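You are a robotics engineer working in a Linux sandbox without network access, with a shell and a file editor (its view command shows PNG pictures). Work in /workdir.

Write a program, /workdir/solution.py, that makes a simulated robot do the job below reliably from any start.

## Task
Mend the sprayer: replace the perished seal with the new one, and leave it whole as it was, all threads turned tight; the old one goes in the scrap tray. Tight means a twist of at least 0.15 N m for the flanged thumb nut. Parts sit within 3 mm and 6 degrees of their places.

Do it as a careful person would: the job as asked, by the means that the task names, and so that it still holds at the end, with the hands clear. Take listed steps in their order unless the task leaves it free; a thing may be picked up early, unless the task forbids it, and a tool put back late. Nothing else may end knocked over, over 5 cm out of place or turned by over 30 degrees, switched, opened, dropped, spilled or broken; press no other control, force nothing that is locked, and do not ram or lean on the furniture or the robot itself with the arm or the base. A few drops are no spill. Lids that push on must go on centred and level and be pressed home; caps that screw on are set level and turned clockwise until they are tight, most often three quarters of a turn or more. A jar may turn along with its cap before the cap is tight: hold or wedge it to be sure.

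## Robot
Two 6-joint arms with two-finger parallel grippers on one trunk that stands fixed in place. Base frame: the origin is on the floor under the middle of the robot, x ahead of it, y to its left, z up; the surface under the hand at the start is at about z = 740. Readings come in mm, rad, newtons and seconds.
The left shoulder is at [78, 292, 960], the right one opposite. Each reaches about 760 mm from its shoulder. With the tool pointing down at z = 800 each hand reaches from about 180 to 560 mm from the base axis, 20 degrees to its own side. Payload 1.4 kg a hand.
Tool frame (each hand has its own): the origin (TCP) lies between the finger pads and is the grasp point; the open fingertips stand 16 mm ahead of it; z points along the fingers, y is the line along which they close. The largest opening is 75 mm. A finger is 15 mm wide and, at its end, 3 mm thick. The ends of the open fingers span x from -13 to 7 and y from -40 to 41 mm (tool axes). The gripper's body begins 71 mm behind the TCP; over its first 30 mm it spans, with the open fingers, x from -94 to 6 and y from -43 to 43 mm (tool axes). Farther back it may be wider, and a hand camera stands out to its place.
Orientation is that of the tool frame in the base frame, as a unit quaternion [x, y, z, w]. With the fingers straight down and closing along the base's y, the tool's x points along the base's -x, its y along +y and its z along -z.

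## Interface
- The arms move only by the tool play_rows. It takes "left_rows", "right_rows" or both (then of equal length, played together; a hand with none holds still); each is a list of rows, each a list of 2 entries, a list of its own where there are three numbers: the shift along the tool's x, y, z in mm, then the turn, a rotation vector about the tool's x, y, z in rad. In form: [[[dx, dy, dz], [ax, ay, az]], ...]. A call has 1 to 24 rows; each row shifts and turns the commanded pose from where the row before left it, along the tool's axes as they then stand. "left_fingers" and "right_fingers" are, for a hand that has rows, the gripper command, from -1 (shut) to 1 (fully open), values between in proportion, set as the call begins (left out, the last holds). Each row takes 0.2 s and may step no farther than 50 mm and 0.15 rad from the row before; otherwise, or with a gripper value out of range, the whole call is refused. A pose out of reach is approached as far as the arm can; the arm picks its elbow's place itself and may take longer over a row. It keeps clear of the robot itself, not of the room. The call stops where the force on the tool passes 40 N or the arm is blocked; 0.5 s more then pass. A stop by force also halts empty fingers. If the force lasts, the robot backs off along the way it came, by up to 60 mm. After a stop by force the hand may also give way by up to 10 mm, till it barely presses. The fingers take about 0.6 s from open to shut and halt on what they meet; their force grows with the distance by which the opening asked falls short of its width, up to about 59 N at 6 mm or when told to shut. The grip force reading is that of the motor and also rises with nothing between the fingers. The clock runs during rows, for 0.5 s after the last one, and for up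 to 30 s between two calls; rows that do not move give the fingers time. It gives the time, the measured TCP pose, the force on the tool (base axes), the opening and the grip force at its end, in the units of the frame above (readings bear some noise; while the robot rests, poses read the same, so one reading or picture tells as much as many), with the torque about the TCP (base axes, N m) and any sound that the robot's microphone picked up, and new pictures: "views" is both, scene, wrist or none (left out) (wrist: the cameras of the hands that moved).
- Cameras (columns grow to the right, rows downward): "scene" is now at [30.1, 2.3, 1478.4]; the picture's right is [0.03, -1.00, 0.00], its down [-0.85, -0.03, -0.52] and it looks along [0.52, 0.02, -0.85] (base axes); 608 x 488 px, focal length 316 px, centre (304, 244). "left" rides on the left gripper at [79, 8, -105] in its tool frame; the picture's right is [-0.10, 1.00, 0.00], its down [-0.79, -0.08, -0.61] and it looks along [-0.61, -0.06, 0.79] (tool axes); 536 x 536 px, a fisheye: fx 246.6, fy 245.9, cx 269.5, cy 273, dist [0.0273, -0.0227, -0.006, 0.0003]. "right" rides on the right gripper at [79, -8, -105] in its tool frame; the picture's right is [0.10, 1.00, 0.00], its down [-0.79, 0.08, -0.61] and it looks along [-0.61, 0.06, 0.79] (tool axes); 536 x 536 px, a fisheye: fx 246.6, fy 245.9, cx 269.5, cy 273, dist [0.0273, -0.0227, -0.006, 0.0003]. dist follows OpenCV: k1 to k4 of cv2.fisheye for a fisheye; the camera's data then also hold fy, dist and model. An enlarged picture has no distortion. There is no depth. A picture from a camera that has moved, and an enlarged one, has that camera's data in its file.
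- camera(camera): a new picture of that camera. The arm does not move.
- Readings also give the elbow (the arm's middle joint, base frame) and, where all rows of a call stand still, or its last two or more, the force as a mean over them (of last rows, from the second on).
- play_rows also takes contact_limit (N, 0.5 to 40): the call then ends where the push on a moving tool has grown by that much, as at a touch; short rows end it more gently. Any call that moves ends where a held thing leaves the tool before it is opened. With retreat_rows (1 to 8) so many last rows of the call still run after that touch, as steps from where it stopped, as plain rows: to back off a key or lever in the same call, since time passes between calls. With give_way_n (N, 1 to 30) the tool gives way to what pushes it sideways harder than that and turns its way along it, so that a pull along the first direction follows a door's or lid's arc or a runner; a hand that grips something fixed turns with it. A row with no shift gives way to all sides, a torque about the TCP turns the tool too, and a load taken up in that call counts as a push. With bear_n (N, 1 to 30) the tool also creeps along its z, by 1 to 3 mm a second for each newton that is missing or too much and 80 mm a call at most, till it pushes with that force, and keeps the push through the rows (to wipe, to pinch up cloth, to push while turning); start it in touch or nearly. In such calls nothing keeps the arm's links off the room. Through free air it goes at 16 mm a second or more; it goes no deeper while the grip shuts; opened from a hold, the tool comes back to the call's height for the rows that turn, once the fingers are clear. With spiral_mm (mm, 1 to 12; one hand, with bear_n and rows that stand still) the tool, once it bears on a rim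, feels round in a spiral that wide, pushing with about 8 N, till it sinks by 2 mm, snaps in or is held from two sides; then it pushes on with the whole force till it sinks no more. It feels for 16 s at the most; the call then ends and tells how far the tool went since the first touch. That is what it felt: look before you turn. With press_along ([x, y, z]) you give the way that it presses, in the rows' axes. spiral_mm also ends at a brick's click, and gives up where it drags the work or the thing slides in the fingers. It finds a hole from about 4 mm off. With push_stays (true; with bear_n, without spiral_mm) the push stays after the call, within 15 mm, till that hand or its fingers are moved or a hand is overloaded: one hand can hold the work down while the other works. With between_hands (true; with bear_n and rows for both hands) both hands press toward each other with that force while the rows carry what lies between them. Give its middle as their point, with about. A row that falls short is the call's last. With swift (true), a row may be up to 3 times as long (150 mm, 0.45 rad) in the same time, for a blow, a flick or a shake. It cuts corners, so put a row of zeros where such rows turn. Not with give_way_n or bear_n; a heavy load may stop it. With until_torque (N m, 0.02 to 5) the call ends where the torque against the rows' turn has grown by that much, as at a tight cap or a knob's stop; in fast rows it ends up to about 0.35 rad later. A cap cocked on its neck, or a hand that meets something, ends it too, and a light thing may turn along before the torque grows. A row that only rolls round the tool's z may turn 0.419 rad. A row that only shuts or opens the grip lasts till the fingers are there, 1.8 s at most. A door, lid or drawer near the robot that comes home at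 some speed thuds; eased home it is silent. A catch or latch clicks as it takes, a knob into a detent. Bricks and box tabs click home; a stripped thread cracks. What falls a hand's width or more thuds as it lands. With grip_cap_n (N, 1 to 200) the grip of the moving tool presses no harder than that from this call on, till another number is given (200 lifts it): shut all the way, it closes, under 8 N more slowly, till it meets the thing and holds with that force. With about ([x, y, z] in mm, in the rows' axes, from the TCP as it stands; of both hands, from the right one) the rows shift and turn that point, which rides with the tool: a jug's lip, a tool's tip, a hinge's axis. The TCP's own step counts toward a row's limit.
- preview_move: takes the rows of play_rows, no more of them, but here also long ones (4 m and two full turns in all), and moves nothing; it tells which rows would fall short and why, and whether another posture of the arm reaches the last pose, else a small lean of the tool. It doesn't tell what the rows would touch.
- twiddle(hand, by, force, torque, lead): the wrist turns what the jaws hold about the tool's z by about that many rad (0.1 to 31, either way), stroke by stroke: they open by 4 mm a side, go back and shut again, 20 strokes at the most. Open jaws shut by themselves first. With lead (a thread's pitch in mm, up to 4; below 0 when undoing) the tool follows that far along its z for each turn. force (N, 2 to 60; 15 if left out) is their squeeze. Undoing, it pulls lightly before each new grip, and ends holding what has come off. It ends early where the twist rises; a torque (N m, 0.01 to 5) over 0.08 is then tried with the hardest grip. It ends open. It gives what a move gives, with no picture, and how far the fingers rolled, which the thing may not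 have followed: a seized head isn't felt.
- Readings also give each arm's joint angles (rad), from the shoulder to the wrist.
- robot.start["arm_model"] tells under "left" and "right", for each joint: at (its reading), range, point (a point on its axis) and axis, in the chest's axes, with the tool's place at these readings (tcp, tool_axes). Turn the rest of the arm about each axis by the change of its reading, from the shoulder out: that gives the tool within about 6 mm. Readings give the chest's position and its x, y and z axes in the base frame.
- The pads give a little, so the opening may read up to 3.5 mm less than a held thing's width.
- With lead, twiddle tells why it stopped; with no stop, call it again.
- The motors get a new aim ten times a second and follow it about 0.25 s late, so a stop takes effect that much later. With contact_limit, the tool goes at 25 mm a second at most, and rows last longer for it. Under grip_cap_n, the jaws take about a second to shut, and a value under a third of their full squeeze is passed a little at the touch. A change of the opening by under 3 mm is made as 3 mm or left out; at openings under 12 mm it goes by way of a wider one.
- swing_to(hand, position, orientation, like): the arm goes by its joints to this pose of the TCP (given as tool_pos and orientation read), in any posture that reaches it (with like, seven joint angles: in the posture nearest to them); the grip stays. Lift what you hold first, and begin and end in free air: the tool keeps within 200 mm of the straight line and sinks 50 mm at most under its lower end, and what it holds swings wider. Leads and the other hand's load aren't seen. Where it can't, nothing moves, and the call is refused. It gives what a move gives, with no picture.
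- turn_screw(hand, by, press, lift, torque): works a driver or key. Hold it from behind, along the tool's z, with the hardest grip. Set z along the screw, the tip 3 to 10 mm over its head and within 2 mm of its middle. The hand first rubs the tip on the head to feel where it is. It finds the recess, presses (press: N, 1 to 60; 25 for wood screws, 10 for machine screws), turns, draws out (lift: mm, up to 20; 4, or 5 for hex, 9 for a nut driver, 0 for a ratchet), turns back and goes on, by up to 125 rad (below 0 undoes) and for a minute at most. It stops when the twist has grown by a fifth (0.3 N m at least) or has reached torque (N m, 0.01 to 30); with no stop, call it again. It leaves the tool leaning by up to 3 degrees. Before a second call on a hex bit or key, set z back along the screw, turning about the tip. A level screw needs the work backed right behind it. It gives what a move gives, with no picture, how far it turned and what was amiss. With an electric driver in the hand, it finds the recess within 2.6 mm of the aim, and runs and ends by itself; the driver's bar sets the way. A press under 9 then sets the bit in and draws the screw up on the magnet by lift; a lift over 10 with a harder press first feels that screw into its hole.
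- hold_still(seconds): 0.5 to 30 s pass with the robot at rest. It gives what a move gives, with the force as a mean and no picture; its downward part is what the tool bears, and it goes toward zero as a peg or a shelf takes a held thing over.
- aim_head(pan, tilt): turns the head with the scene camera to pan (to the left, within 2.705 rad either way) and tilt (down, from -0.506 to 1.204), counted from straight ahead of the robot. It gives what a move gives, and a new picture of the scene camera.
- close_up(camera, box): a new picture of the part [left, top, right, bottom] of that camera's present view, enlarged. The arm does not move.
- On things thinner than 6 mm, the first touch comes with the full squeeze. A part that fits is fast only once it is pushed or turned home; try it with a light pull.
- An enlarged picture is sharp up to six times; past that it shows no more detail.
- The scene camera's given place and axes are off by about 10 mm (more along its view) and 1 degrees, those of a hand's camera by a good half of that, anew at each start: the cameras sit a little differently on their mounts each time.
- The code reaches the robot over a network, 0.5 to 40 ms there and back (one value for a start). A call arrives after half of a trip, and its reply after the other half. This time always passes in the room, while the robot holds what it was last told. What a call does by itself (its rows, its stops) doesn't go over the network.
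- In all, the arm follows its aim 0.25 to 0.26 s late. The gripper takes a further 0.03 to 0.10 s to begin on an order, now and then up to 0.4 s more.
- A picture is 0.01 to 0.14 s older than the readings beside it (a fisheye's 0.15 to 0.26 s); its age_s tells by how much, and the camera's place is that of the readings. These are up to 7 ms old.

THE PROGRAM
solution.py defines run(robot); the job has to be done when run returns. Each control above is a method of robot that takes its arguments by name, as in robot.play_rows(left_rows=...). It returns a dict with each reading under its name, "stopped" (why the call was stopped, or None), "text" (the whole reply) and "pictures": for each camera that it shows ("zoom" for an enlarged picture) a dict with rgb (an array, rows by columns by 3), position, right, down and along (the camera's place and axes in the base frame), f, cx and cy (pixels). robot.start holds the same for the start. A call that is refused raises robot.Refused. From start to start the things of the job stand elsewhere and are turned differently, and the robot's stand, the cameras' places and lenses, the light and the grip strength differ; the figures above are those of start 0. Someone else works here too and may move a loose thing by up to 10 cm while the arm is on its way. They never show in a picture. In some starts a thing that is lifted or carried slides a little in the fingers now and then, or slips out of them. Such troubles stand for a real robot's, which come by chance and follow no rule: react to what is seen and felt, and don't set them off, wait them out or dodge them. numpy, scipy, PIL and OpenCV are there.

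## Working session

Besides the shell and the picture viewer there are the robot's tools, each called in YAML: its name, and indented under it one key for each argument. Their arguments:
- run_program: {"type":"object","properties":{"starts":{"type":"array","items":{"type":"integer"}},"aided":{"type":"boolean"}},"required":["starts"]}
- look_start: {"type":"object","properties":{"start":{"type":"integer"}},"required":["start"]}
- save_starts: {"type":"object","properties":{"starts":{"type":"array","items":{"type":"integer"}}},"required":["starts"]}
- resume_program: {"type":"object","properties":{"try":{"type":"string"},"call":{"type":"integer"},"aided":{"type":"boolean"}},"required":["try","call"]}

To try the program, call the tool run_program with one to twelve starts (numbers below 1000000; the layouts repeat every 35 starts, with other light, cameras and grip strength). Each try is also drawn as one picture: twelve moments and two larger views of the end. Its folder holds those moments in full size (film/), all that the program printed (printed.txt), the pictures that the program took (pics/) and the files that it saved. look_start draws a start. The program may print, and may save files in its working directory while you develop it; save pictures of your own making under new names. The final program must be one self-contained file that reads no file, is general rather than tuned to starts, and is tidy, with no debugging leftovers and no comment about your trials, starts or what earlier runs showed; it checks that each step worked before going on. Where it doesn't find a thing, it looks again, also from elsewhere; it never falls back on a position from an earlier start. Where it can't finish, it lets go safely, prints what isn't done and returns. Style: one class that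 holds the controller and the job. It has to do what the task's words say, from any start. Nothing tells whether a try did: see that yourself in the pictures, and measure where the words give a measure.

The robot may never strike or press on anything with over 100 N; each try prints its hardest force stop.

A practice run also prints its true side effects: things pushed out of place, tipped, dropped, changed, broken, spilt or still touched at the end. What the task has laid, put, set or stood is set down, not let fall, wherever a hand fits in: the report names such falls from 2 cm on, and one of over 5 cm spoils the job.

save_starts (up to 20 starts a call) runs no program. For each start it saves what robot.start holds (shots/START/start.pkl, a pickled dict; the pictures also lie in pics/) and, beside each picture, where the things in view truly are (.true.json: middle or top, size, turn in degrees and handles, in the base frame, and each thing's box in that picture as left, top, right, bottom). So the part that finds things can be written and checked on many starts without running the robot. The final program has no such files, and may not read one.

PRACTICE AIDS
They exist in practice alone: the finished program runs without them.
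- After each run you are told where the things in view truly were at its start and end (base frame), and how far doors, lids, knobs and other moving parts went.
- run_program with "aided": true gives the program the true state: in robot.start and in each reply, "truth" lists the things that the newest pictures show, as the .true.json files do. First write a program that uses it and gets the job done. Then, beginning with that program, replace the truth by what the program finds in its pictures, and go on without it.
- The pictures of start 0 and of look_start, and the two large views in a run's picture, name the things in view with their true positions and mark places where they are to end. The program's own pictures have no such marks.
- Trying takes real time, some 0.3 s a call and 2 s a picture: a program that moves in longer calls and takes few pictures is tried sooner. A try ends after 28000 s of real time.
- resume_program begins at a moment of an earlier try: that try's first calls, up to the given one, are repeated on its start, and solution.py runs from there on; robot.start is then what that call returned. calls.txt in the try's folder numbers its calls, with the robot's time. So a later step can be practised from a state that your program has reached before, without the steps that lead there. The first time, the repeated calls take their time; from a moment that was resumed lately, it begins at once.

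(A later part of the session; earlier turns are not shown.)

run_program:
  starts: [20021,21004,22026,23011,24029,25028,26015,27033,28015,29032,30035,31042]

```text
start 20021: the program ran to its end; ended at 930 s after 712 calls; force stops 0; side effects: none; picture: runs/047_start20021/film.png
truly, at the start (base frame, mm): new seal middle [322.0, 298.0, 753.0], turned 176.0 degrees; gauze strainer middle [365.0, 61.0, 838.0], turned -90.0 degrees; spray face middle [365.0, 61.0, 854.0], turned -90.0 degrees; bumper ring middle [365.0, 61.0, 859.0], turned -90.0 degrees; flanged thumb nut middle [365.0, 61.0, 874.0], turned -90.0 degrees; perished seal middle [365.0, 61.0, 827.0], turned -90.0 degrees; scrap tray top [375.0, -225.0, 744.0], turned 125.0 degrees; spray valve stand middle [365.0, 40.0, 809.0], turned -90.0 degrees; yellow spares board middle [325.0, 324.0, 744.0], turned -64.0 degrees; scrap tray middle [375.0, -225.0, 755.0], turned -55.0 degrees
truly, at the end (base frame, mm): new seal middle [364.0, 61.0, 827.0], turned 137.0 degrees; gauze strainer middle [365.0, 61.0, 838.0], turned -98.0 degrees; spray face middle [365.0, 61.0, 854.0], turned -91.0 degrees; bumper ring middle [366.0, 62.0, 859.0], turned -161.0 degrees; flanged thumb nut middle [365.0, 61.0, 874.0], turned -86.0 degrees; perished seal middle [374.0, -226.0, 749.0], turned -128.0 degrees; scrap tray top [375.0, -225.0, 744.0], turned 125.0 degrees; yellow spares board middle [325.0, 323.0, 744.0], turned -64.0 degrees; wash jet middle [452.0, 550.0, 763.0], turned 90.0 degrees; scrap tray middle [375.0, -225.0, 755.0], turned -55.0 degrees; green water glass middle [402.0, -634.0, 784.0], turned 90.0 degrees; drive jet middle [452.0, 610.0, 763.0], turned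 90.0 degrees; wash jet middle [514.0, 550.0, 763.0], turned 90.0 degrees; red coffee beaker middle [500.0, -634.0, 782.0], turned 90.0 degrees; drive jet middle [514.0, 610.0, 763.0], turned 90.0 degrees; red coffee beaker middle [402.0, -714.0, 782.0], turned 90.0 degrees
The sprayer is mended and the old seal lies in the scrap tray.

start 21004: the program ran to its end; ended at 920 s after 591 calls; force stops 0; side effects: none; picture: runs/047_start21004/film.png
truly, at the start (base frame, mm): new seal middle [405.0, 295.0, 753.0], turned 142.0 degrees; gauze strainer middle [365.0, 11.0, 838.0], turned -90.0 degrees; spray face middle [365.0, 11.0, 854.0], turned -90.0 degrees; bumper ring middle [365.0, 11.0, 859.0], turned -90.0 degrees; flanged thumb nut middle [365.0, 11.0, 874.0], turned -90.0 degrees; perished seal middle [365.0, 11.0, 827.0], turned -90.0 degrees; scrap tray top [320.0, -251.0, 744.0], turned 113.0 degrees; scrap tray middle [320.0, -251.0, 755.0], turned -67.0 degrees; spray valve stand middle [365.0, -10.0, 809.0], turned -90.0 degrees; yellow spares board middle [369.0, 273.0, 744.0], turned -93.0 degrees; leaflet middle [613.0, -74.0, 873.0], turned -78.0 degrees
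truly, at the end (base frame, mm): new seal middle [365.0, 11.0, 827.0], turned 91.0 degrees; gauze strainer middle [365.0, 11.0, 838.0], turned -88.0 degrees; spray face middle [365.0, 12.0, 854.0], turned -95.0 degrees; bumper ring middle [365.0, 13.0, 859.0], turned -91.0 degrees; flanged thumb nut middle [365.0, 11.0, 874.0], turned -174.0 degrees; perished seal middle [317.0, -254.0, 749.0], turned -125.0 degrees; scrap tray top [320.0, -251.0, 744.0], turned 113.0 degrees; scrap tray middle [320.0, -251.0, 755.0], turned -67.0 degrees; yellow spares board middle [369.0, 273.0, 744.0], turned -93.0 degrees; wash jet middle [452.0, 500.0, 763.0], turned 90.0 degrees; drive jet middle [452.0, 560.0, 763.0], turned 90.0 degrees; wash jet middle [514.0, 500.0, 763.0], turned 90.0 degrees; green water glass middle [402.0, -684.0, 784.0], turned 90.0 degrees; drive jet middle [514.0, 560.0, 763.0], turned 90.0 degrees; blue jet board middle [545.0, 530.0, 749.0], turned -90.0 degrees; wash jet middle [576.0, 500.0, 763.0], turned 90.0 degrees
The sprayer is mended and the old seal lies in the scrap tray.

start 22026: the program ran to its end; ended at 869 s after 576 calls; force stops 0; side effects: none; picture: runs/047_start22026/film.png
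truly, at the start (base frame, mm): new seal middle [405.0, 269.0, 753.0], turned 78.0 degrees; gauze strainer middle [365.0, 61.0, 838.0], turned -90.0 degrees; spray face middle [365.0, 61.0, 854.0], turned -90.0 degrees; bumper ring middle [365.0, 61.0, 859.0], turned -90.0 degrees; flanged thumb nut middle [365.0, 61.0, 874.0], turned -90.0 degrees; perished seal middle [365.0, 61.0, 827.0], turned -90.0 degrees; scrap tray top [413.0, -220.0, 744.0], turned 97.0 degrees; spray valve stand middle [365.0, 40.0, 809.0], turned -90.0 degrees; yellow spares board middle [397.0, 303.0, 744.0], turned -70.0 degrees; scrap tray middle [413.0, -220.0, 755.0], turned -83.0 degrees
truly, at the end (base frame, mm): new seal middle [365.0, 61.0, 827.0], turned 41.0 degrees; gauze strainer middle [365.0, 62.0, 838.0], turned -97.0 degrees; spray face middle [366.0, 61.0, 854.0], turned -91.0 degrees; bumper ring middle [366.0, 61.0, 859.0], turned -98.0 degrees; flanged thumb nut middle [365.0, 61.0, 874.0], turned -155.0 degrees; perished seal middle [409.0, -221.0, 749.0], turned -128.0 degrees; scrap tray top [413.0, -220.0, 744.0], turned 97.0 degrees; yellow spares board middle [397.0, 303.0, 744.0], turned -70.0 degrees; wash jet middle [452.0, 550.0, 763.0], turned 90.0 degrees; green water glass middle [402.0, -634.0, 784.0], turned 90.0 degrees; scrap tray middle [413.0, -220.0, 755.0], turned -83.0 degrees; drive jet middle [452.0, 610.0, 763.0], turned 90.0 degrees; wash jet middle [514.0, 550.0, 763.0], turned 90.0 degrees; drive jet middle [514.0, 610.0, 763.0], turned 90.0 degrees; red coffee beaker middle [500.0, -634.0, 782.0], turned 90.0 degrees; wash jet middle [576.0, 550.0, 763.0], turned 90.0 degrees
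The sprayer is mended and the old seal lies in the scrap tray.

start 23011: the program ran to its end; ended at 954 s after 579 calls; force stops 0; side effects: none; picture: runs/047_start23011/film.png
truly, at the start (base frame, mm): new seal middle [334.0, 257.0, 753.0], turned 48.0 degrees; gauze strainer middle [365.0, 11.0, 838.0], turned -90.0 degrees; spray face middle [365.0, 11.0, 854.0], turned -90.0 degrees; bumper ring middle [365.0, 11.0, 859.0], turned -90.0 degrees; flanged thumb nut middle [365.0, 11.0, 874.0], turned -90.0 degrees; perished seal middle [365.0, 11.0, 827.0], turned -90.0 degrees; scrap tray top [407.0, -282.0, 744.0], turned 104.0 degrees; spray valve stand middle [365.0, -10.0, 809.0], turned -90.0 degrees; yellow spares board middle [333.0, 228.0, 744.0], turned -98.0 degrees; scrap tray middle [407.0, -282.0, 755.0], turned -76.0 degrees
truly, at the end (base frame, mm): new seal middle [364.0, 11.0, 827.0], turned -4.0 degrees; gauze strainer middle [364.0, 11.0, 838.0], turned -89.0 degrees; spray face middle [366.0, 11.0, 854.0], turned -90.0 degrees; bumper ring middle [366.0, 10.0, 859.0], turned -100.0 degrees; flanged thumb nut middle [365.0, 11.0, 874.0], turned -161.0 degrees; perished seal middle [404.0, -281.0, 749.0], turned -132.0 degrees; scrap tray top [407.0, -282.0, 744.0], turned 104.0 degrees; scrap tray middle [407.0, -282.0, 755.0], turned -76.0 degrees; wash jet middle [452.0, 500.0, 763.0], turned 90.0 degrees; yellow spares board middle [333.0, 228.0, 744.0], turned -98.0 degrees; drive jet middle [452.0, 560.0, 763.0], turned 90.0 degrees; wash jet middle [514.0, 500.0, 763.0], turned 90.0 degrees; drive jet middle [514.0, 560.0, 763.0], turned 90.0 degrees; green water glass middle [402.0, -684.0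, 784.0], turned 90.0 degrees; blue jet board middle [545.0, 530.0, 749.0], turned -90.0 degrees; wash jet middle [576.0, 500.0, 763.0], turned 90.0 degrees
The sprayer is mended and the old seal lies in the scrap tray.

start 24029: the program ran to its end; ended at 949 s after 629 calls; force stops 0; side effects: none; picture: runs/047_start24029/film.png
truly, at the start (base frame, mm): new seal middle [412.0, 255.0, 753.0], turned 176.0 degrees; gauze strainer middle [415.0, 11.0, 838.0], turned -90.0 degrees; spray face middle [415.0, 11.0, 854.0], turned -90.0 degrees; bumper ring middle [415.0, 11.0, 859.0], turned -90.0 degrees; flanged thumb nut middle [415.0, 11.0, 874.0], turned -90.0 degrees; perished seal middle [415.0, 11.0, 827.0], turned -90.0 degrees; scrap tray top [409.0, -286.0, 744.0], turned 129.0 degrees; spray valve stand middle [415.0, -10.0, 809.0], turned -90.0 degrees; scrap tray middle [409.0, -286.0, 755.0], turned -51.0 degrees; yellow spares board middle [348.0, 241.0, 744.0], turned -102.0 degrees; leaflet middle [655.0, -68.0, 873.0], turned -94.0 degrees
truly, at the end (base frame, mm): new seal middle [415.0, 11.0, 827.0], turned 145.0 degrees; gauze strainer middle [415.0, 12.0, 838.0], turned -85.0 degrees; spray face middle [416.0, 11.0, 854.0], turned -87.0 degrees; bumper ring middle [416.0, 11.0, 859.0], turned -96.0 degrees; flanged thumb nut middle [415.0, 11.0, 874.0], turned -108.0 degrees; perished seal middle [410.0, -286.0, 749.0], turned -130.0 degrees; scrap tray top [409.0, -286.0, 744.0], turned 129.0 degrees; scrap tray middle [409.0, -286.0, 755.0], turned -51.0 degrees; yellow spares board middle [348.0, 241.0, 744.0], turned -102.0 degrees; wash jet middle [502.0, 500.0, 763.0], turned 90.0 degrees;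 drive jet middle [502.0, 560.0, 763.0], turned 90.0 degrees; green water glass middle [452.0, -684.0, 784.0], turned 90.0 degrees; wash jet middle [564.0, 500.0, 763.0], turned 90.0 degrees; drive jet middle [564.0, 560.0, 763.0], turned 90.0 degrees; blue jet board middle [595.0, 530.0, 749.0], turned -90.0 degrees; wash jet middle [626.0, 500.0, 763.0], turned 90.0 degrees
The sprayer is mended and the old seal lies in the scrap tray.

start 25028: the program ran to its end; ended at 944 s after 632 calls; force stops 0; side effects: none; picture: runs/047_start25028/film.png
truly, at the start (base frame, mm): new seal middle [503.0, 280.0, 753.0], turned 126.0 degrees; gauze strainer middle [465.0, 111.0, 838.0], turned -90.0 degrees; spray face middle [465.0, 111.0, 854.0], turned -90.0 degrees; bumper ring middle [465.0, 111.0, 859.0], turned -90.0 degrees; flanged thumb nut middle [465.0, 111.0, 874.0], turned -90.0 degrees; perished seal middle [465.0, 111.0, 827.0], turned -90.0 degrees; scrap tray top [450.0, -145.0, 744.0], turned 117.0 degrees; scrap tray middle [450.0, -145.0, 755.0], turned -63.0 degrees; green water glass middle [502.0, -584.0, 784.0], turned 90.0 degrees; spray valve stand middle [465.0, 90.0, 809.0], turned -90.0 degrees; red coffee beaker middle [600.0, -584.0, 782.0], turned 90.0 degrees; yellow spares board middle [475.0, 330.0, 744.0], turned -81.0 degrees; red coffee beaker middle [502.0, -664.0, 782.0], turned 90.0 degrees; amber water glass middle [698.0, -584.0, 781.0], turned 90.0 degrees; white drip tray middle [600.0, -664.0, 746.0], turned -90.0 degrees
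truly, at the end (base frame, mm): new seal middle [466.0, 111.0, 827.0], turned 103.0 degrees; gauze strainer middle [465.0, 112.0, 838.0], turned -91.0 degrees; spray face middle [465.0, 112.0, 854.0], turned -153.0 degrees; bumper ring middle [465.0, 112.0, 859.0], turned -91.0 degrees; flanged thumb nut middle [465.0, 111.0, 874.0], turned 158.0 degrees; perished seal middle [449.0, -148.0, 749.0], turned 163.0 degrees; scrap tray top [450.0, -145.0, 744.0], turned 117.0 degrees; yellow spares board middle [475.0, 330.0, 744.0], turned -81.0 degrees; green water glass middle [502.0, -584.0, 784.0], turned 90.0 degrees; red coffee beaker middle [502.0, -664.0, 782.0], turned 90.0 degrees; scrap tray middle [450.0, -145.0, 755.0], turned -63.0 degrees; wash jet middle [552.0, 600.0, 763.0], turned 90.0 degrees; red coffee beaker middle [600.0, -584.0, 782.0], turned 90.0 degrees; spray valve stand middle [465.0, 90.0, 809.0], turned -90.0 degrees; drive jet middle [552.0, 660.0, 763.0], turned 90.0 degrees; wash jet middle [614.0, 600.0, 763.0], turned 90.0 degrees
The sprayer is mended and the old seal lies in the scrap tray.

start 26015: the program ran to its end; ended at 1051 s after 696 calls; force stops 0; side effects: none; picture: runs/047_start26015/film.png
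truly, at the start (base frame, mm): new seal middle [548.0, 350.0, 753.0], turned 9.0 degrees; gauze strainer middle [515.0, 111.0, 838.0], turned -90.0 degrees; spray face middle [515.0, 111.0, 854.0], turned -90.0 degrees; bumper ring middle [515.0, 111.0, 859.0], turned -90.0 degrees; flanged thumb nut middle [515.0, 111.0, 874.0], turned -90.0 degrees; perished seal middle [515.0, 111.0, 827.0], turned -90.0 degrees; scrap tray top [455.0, -124.0, 744.0], turned 79.0 degrees; scrap tray middle [455.0, -124.0, 755.0], turned -101.0 degrees; spray valve stand middle [515.0, 90.0, 809.0], turned -90.0 degrees; yellow spares board middle [498.0, 377.0, 744.0], turned -91.0 degrees
truly, at the end (base frame, mm): new seal middle [515.0, 111.0, 827.0], turned -20.0 degrees; gauze strainer middle [515.0, 111.0, 838.0], turned -94.0 degrees; spray face middle [516.0, 111.0, 854.0], turned -81.0 degrees; bumper ring middle [516.0, 111.0, 859.0], turned 56.0 degrees; flanged thumb nut middle [515.0, 111.0, 874.0], turned -23.0 degrees; perished seal middle [456.0, -126.0, 749.0], turned -43.0 degrees; scrap tray top [455.0, -124.0, 744.0], turned 79.0 degrees; yellow spares board middle [498.0, 377.0, 744.0], turned -91.0 degrees; green water glass middle [552.0, -584.0, 784.0], turned 90.0 degrees; scrap tray middle [455.0, -124.0, 755.0], turned -101.0 degrees; red coffee beaker middle [552.0, -664.0, 782.0], turned 90.0 degrees; wash jet middle [602.0, 600.0, 763.0], turned 90.0 degrees; red coffee beaker middle [650.0, -584.0, 782.0], turned 90.0 degrees
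The sprayer is mended and the old seal lies in the scrap tray.

start 27033: the program ran to its end; ended at 997 s after 638 calls; force stops 0; side effects: none; picture: runs/047_start27033/film.png
truly, at the start (base frame, mm): new seal middle [546.0, 371.0, 753.0], turned -16.0 degrees; gauze strainer middle [515.0, 111.0, 838.0], turned -90.0 degrees; spray face middle [515.0, 111.0, 854.0], turned -90.0 degrees; bumper ring middle [515.0, 111.0, 859.0], turned -90.0 degrees; flanged thumb nut middle [515.0, 111.0, 874.0], turned -90.0 degrees; perished seal middle [515.0, 111.0, 827.0], turned -90.0 degrees; scrap tray top [564.0, -201.0, 744.0], turned 104.0 degrees; spray valve stand middle [515.0, 90.0, 809.0], turned -90.0 degrees; yellow spares board middle [504.0, 366.0, 744.0], turned -110.0 degrees; scrap tray middle [564.0, -201.0, 755.0], turned -76.0 degrees
truly, at the end (base frame, mm): new seal middle [514.0, 111.0, 827.0], turned -47.0 degrees; gauze strainer middle [515.0, 112.0, 838.0], turned -91.0 degrees; spray face middle [515.0, 112.0, 854.0], turned -99.0 degrees; bumper ring middle [515.0, 112.0, 859.0], turned -90.0 degrees; flanged thumb nut middle [515.0, 111.0, 874.0], turned -169.0 degrees; perished seal middle [563.0, -203.0, 749.0], turned 169.0 degrees; scrap tray top [564.0, -202.0, 744.0], turned 104.0 degrees; yellow spares board middle [504.0, 366.0, 744.0], turned -110.0 degrees; green water glass middle [552.0, -584.0, 784.0], turned 90.0 degrees; red coffee beaker middle [552.0, -664.0, 782.0], turned 90.0 degrees; scrap tray middle [564.0, -202.0, 755.0], turned -76.0 degrees; wash jet middle [602.0, 600.0, 763.0], turned 90.0 degrees; red coffee beaker middle [650.0, -584.0, 782.0], turned 90.0 degrees
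The sprayer is mended and the old seal lies in the scrap tray.

start 28015: the program ran to its end; ended at 944 s after 643 calls; force stops 0; side effects: none; picture: runs/047_start28015/film.png
truly, at the start (base frame, mm): new seal middle [459.0, 305.0, 753.0], turned 62.0 degrees; gauze strainer middle [465.0, 111.0, 838.0], turned -90.0 degrees; spray face middle [465.0, 111.0, 854.0], turned -90.0 degrees; bumper ring middle [465.0, 111.0, 859.0], turned -90.0 degrees; flanged thumb nut middle [465.0, 111.0, 874.0], turned -90.0 degrees; perished seal middle [465.0, 111.0, 827.0], turned -90.0 degrees; scrap tray top [439.0, -148.0, 744.0], turned 98.0 degrees; scrap tray middle [439.0, -148.0, 755.0], turned -82.0 degrees; green water glass middle [502.0, -584.0, 784.0], turned 90.0 degrees; spray valve stand middle [465.0, 90.0, 809.0], turned -90.0 degrees; red coffee beaker middle [600.0, -584.0, 782.0], turned 90.0 degrees; red coffee beaker middle [502.0, -664.0, 782.0], turned 90.0 degrees; yellow spares board middle [491.0, 368.0, 744.0], turned -76.0 degrees; amber water glass middle [698.0, -584.0, 781.0], turned 90.0 degrees; white drip tray middle [600.0, -664.0, 746.0], turned -90.0 degrees
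truly, at the end (base frame, mm): new seal middle [465.0, 111.0, 827.0], turned 36.0 degrees; gauze strainer middle [465.0, 111.0, 838.0], turned -91.0 degrees; spray face middle [465.0, 112.0, 854.0], turned -90.0 degrees; bumper ring middle [464.0, 112.0, 859.0], turned -81.0 degrees; flanged thumb nut middle [465.0, 111.0, 874.0], turned 132.0 degrees; perished seal middle [438.0, -149.0, 749.0], turned -59.0 degrees; scrap tray top [439.0, -148.0, 744.0], turned 98.0 degrees; yellow spares board middle [491.0, 368.0, 744.0], turned -76.0 degrees; green water glass middle [502.0, -584.0, 784.0], turned 90.0 degrees; scrap tray middle [439.0, -148.0, 755.0], turned -82.0 degrees; wash jet middle [552.0, 600.0, 763.0], turned 90.0 degrees; red coffee beaker middle [502.0, -664.0, 782.0], turned 90.0 degrees; spray valve stand middle [465.0, 90.0, 809.0], turned -90.0 degrees; red coffee beaker middle [600.0, -584.0, 782.0], turned 90.0 degrees; drive jet middle [552.0, 660.0, 763.0], turned 90.0 degrees; wash jet middle [614.0, 600.0, 763.0], turned 90.0 degrees
The sprayer is mended and the old seal lies in the scrap tray.

start 29032: the program ran to its end; ended at 880 s after 571 calls; force stops 0; side effects: none; picture: runs/047_start29032/film.png
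truly, at the start (base frame, mm): new seal middle [383.0, 392.0, 753.0], turned -19.0 degrees; gauze strainer middle [415.0, 161.0, 838.0], turned -90.0 degrees; spray face middle [415.0, 161.0, 854.0], turned -90.0 degrees; bumper ring middle [415.0, 161.0, 859.0], turned -90.0 degrees; flanged thumb nut middle [415.0, 161.0, 874.0], turned -90.0 degrees; perished seal middle [415.0, 161.0, 827.0], turned -90.0 degrees; scrap tray top [427.0, -124.0, 744.0], turned 121.0 degrees; scrap tray middle [427.0, -124.0, 755.0], turned -59.0 degrees; green water glass middle [452.0, -534.0, 784.0], turned 90.0 degrees; red coffee beaker middle [550.0, -534.0, 782.0], turned 90.0 degrees; spray valve stand middle [415.0, 140.0, 809.0], turned -90.0 degrees; yellow spares board middle [410.0, 408.0, 744.0], turned -125.0 degrees; red coffee beaker middle [452.0, -614.0, 782.0], turned 90.0 degrees; amber water glass middle [648.0, -534.0, 781.0], turned 90.0 degrees; white drip tray middle [550.0, -614.0, 746.0], turned -90.0 degrees
truly, at the end (base frame, mm): new seal middle [414.0, 161.0, 827.0], turned -61.0 degrees; gauze strainer middle [414.0, 161.0, 838.0], turned -91.0 degrees; spray face middle [415.0, 161.0, 854.0], turned -82.0 degrees; bumper ring middle [414.0, 161.0, 859.0], turned -91.0 degrees; flanged thumb nut middle [415.0, 161.0, 874.0], turned -48.0 degrees; perished seal middle [434.0, -131.0, 749.0], turned -121.0 degrees; scrap tray top [428.0, -125.0, 744.0], turned 121.0 degrees; yellow spares board middle [410.0, 408.0, 744.0], turned -125.0 degrees; green water glass middle [452.0, -534.0, 784.0], turned 90.0 degrees; red coffee beaker middle [452.0, -614.0, 782.0], turned 90.0 degrees; red coffee beaker middle [550.0, -534.0, 782.0], turned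 90.0 degrees; spray valve stand middle [415.0, 140.0, 809.0], turned -90.0 degrees; scrap tray middle [428.0, -125.0, 755.0], turned -59.0 degrees; wash jet middle [502.0, 650.0, 763.0], turned 90.0 degrees; white drip tray middle [550.0, -614.0, 746.0], turned -90.0 degrees; amber water glass middle [648.0, -534.0, 781.0], turned 90.0 degrees
The sprayer is mended and the old seal lies in the scrap tray.

start 30035: the program ran to its end; ended at 864 s after 559 calls; force stops 0; side effects: none; picture: runs/047_start30035/film.png
truly, at the start (base frame, mm): new seal middle [440.0, 220.0, 753.0], turned 159.0 degrees; gauze strainer middle [465.0, -39.0, 838.0], turned -90.0 degrees; spray face middle [465.0, -39.0, 854.0], turned -90.0 degrees; bumper ring middle [465.0, -39.0, 859.0], turned -90.0 degrees; flanged thumb nut middle [465.0, -39.0, 874.0], turned -90.0 degrees; perished seal middle [465.0, -39.0, 827.0], turned -90.0 degrees; scrap tray top [412.0, -303.0, 744.0], turned 62.0 degrees; spray valve stand middle [465.0, -60.0, 809.0], turned -90.0 degrees; yellow spares board middle [395.0, 222.0, 744.0], turned -108.0 degrees; scrap tray middle [412.0, -303.0, 755.0], turned -118.0 degrees
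truly, at the end (base frame, mm): new seal middle [465.0, -38.0, 827.0], turned 128.0 degrees; gauze strainer middle [465.0, -39.0, 838.0], turned -100.0 degrees; spray face middle [466.0, -39.0, 854.0], turned -100.0 degrees; bumper ring middle [465.0, -40.0, 859.0], turned -82.0 degrees; flanged thumb nut middle [465.0, -39.0, 874.0], turned 123.0 degrees; perished seal middle [410.0, -306.0, 749.0], turned -125.0 degrees; scrap tray top [412.0, -303.0, 744.0], turned 62.0 degrees; scrap tray middle [412.0, -303.0, 755.0], turned -118.0 degrees; yellow spares board middle [395.0, 222.0, 744.0], turned -108.0 degrees; wash jet middle [552.0, 450.0, 763.0], turned 90.0 degrees; drive jet middle [552.0, 510.0, 763.0], turned 90.0 degrees; wash jet middle [614.0, 450.0, 763.0], turned 90.0 degrees; drive jet middle [614.0, 510.0, 763.0], turned 90.0 degrees; green water glass middle [502.0, -734.0, 784.0], turned 90.0 degrees
The sprayer is mended and the old seal lies in the scrap tray.

start 31042: the program ran to its end; ended at 906 s after 615 calls; force stops 0; side effects: none; picture: runs/047_start31042/film.png
truly, at the start (base frame, mm): new seal middle [512.0, 438.0, 753.0], turned 160.0 degrees; gauze strainer middle [465.0, 161.0, 838.0], turned -90.0 degrees; spray face middle [465.0, 161.0, 854.0], turned -90.0 degrees; bumper ring middle [465.0, 161.0, 859.0], turned -90.0 degrees; flanged thumb nut middle [465.0, 161.0, 874.0], turned -90.0 degrees; perished seal middle [465.0, 161.0, 827.0], turned -90.0 degrees; scrap tray top [436.0, -153.0, 744.0], turned 92.0 degrees; scrap tray middle [436.0, -153.0, 755.0], turned -88.0 degrees; green water glass middle [502.0, -534.0, 784.0], turned 90.0 degrees; spray valve stand middle [465.0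, 140.0, 809.0], turned -90.0 degrees; red coffee beaker middle [600.0, -534.0, 782.0], turned 90.0 degrees; red coffee beaker middle [502.0, -614.0, 782.0], turned 90.0 degrees; yellow spares board middle [485.0, 422.0, 744.0], turned -96.0 degrees; amber water glass middle [698.0, -534.0, 781.0], turned 90.0 degrees; white drip tray middle [600.0, -614.0, 746.0], turned -90.0 degrees
truly, at the end (base frame, mm): new seal middle [465.0, 161.0, 827.0], turned 118.0 degrees; gauze strainer middle [464.0, 161.0, 838.0], turned -93.0 degrees; spray face middle [464.0, 161.0, 854.0], turned -93.0 degrees; bumper ring middle [464.0, 162.0, 859.0], turned -106.0 degrees; flanged thumb nut middle [465.0, 161.0, 874.0], turned -95.0 degrees; perished seal middle [437.0, -159.0, 749.0], turned 168.0 degrees; scrap tray top [438.0, -158.0, 744.0], turned 92.0 degrees; green water glass middle [502.0, -534.0, 784.0], turned 90.0 degrees; yellow spares board middle [485.0, 422.0, 744.0], turned -96.0 degrees; red coffee beaker middle [502.0, -614.0, 782.0], turned 90.0 degrees; scrap tray middle [438.0, -158.0, 755.0], turned -88.0 degrees; spray valve stand middle [465.0, 140.0, 809.0], turned -90.0 degrees; red coffee beaker middle [600.0, -534.0, 782.0], turned 90.0 degrees; wash jet middle [552.0, 650.0, 763.0], turned 90.0 degrees
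The sprayer is mended and the old seal lies in the scrap tray.
```

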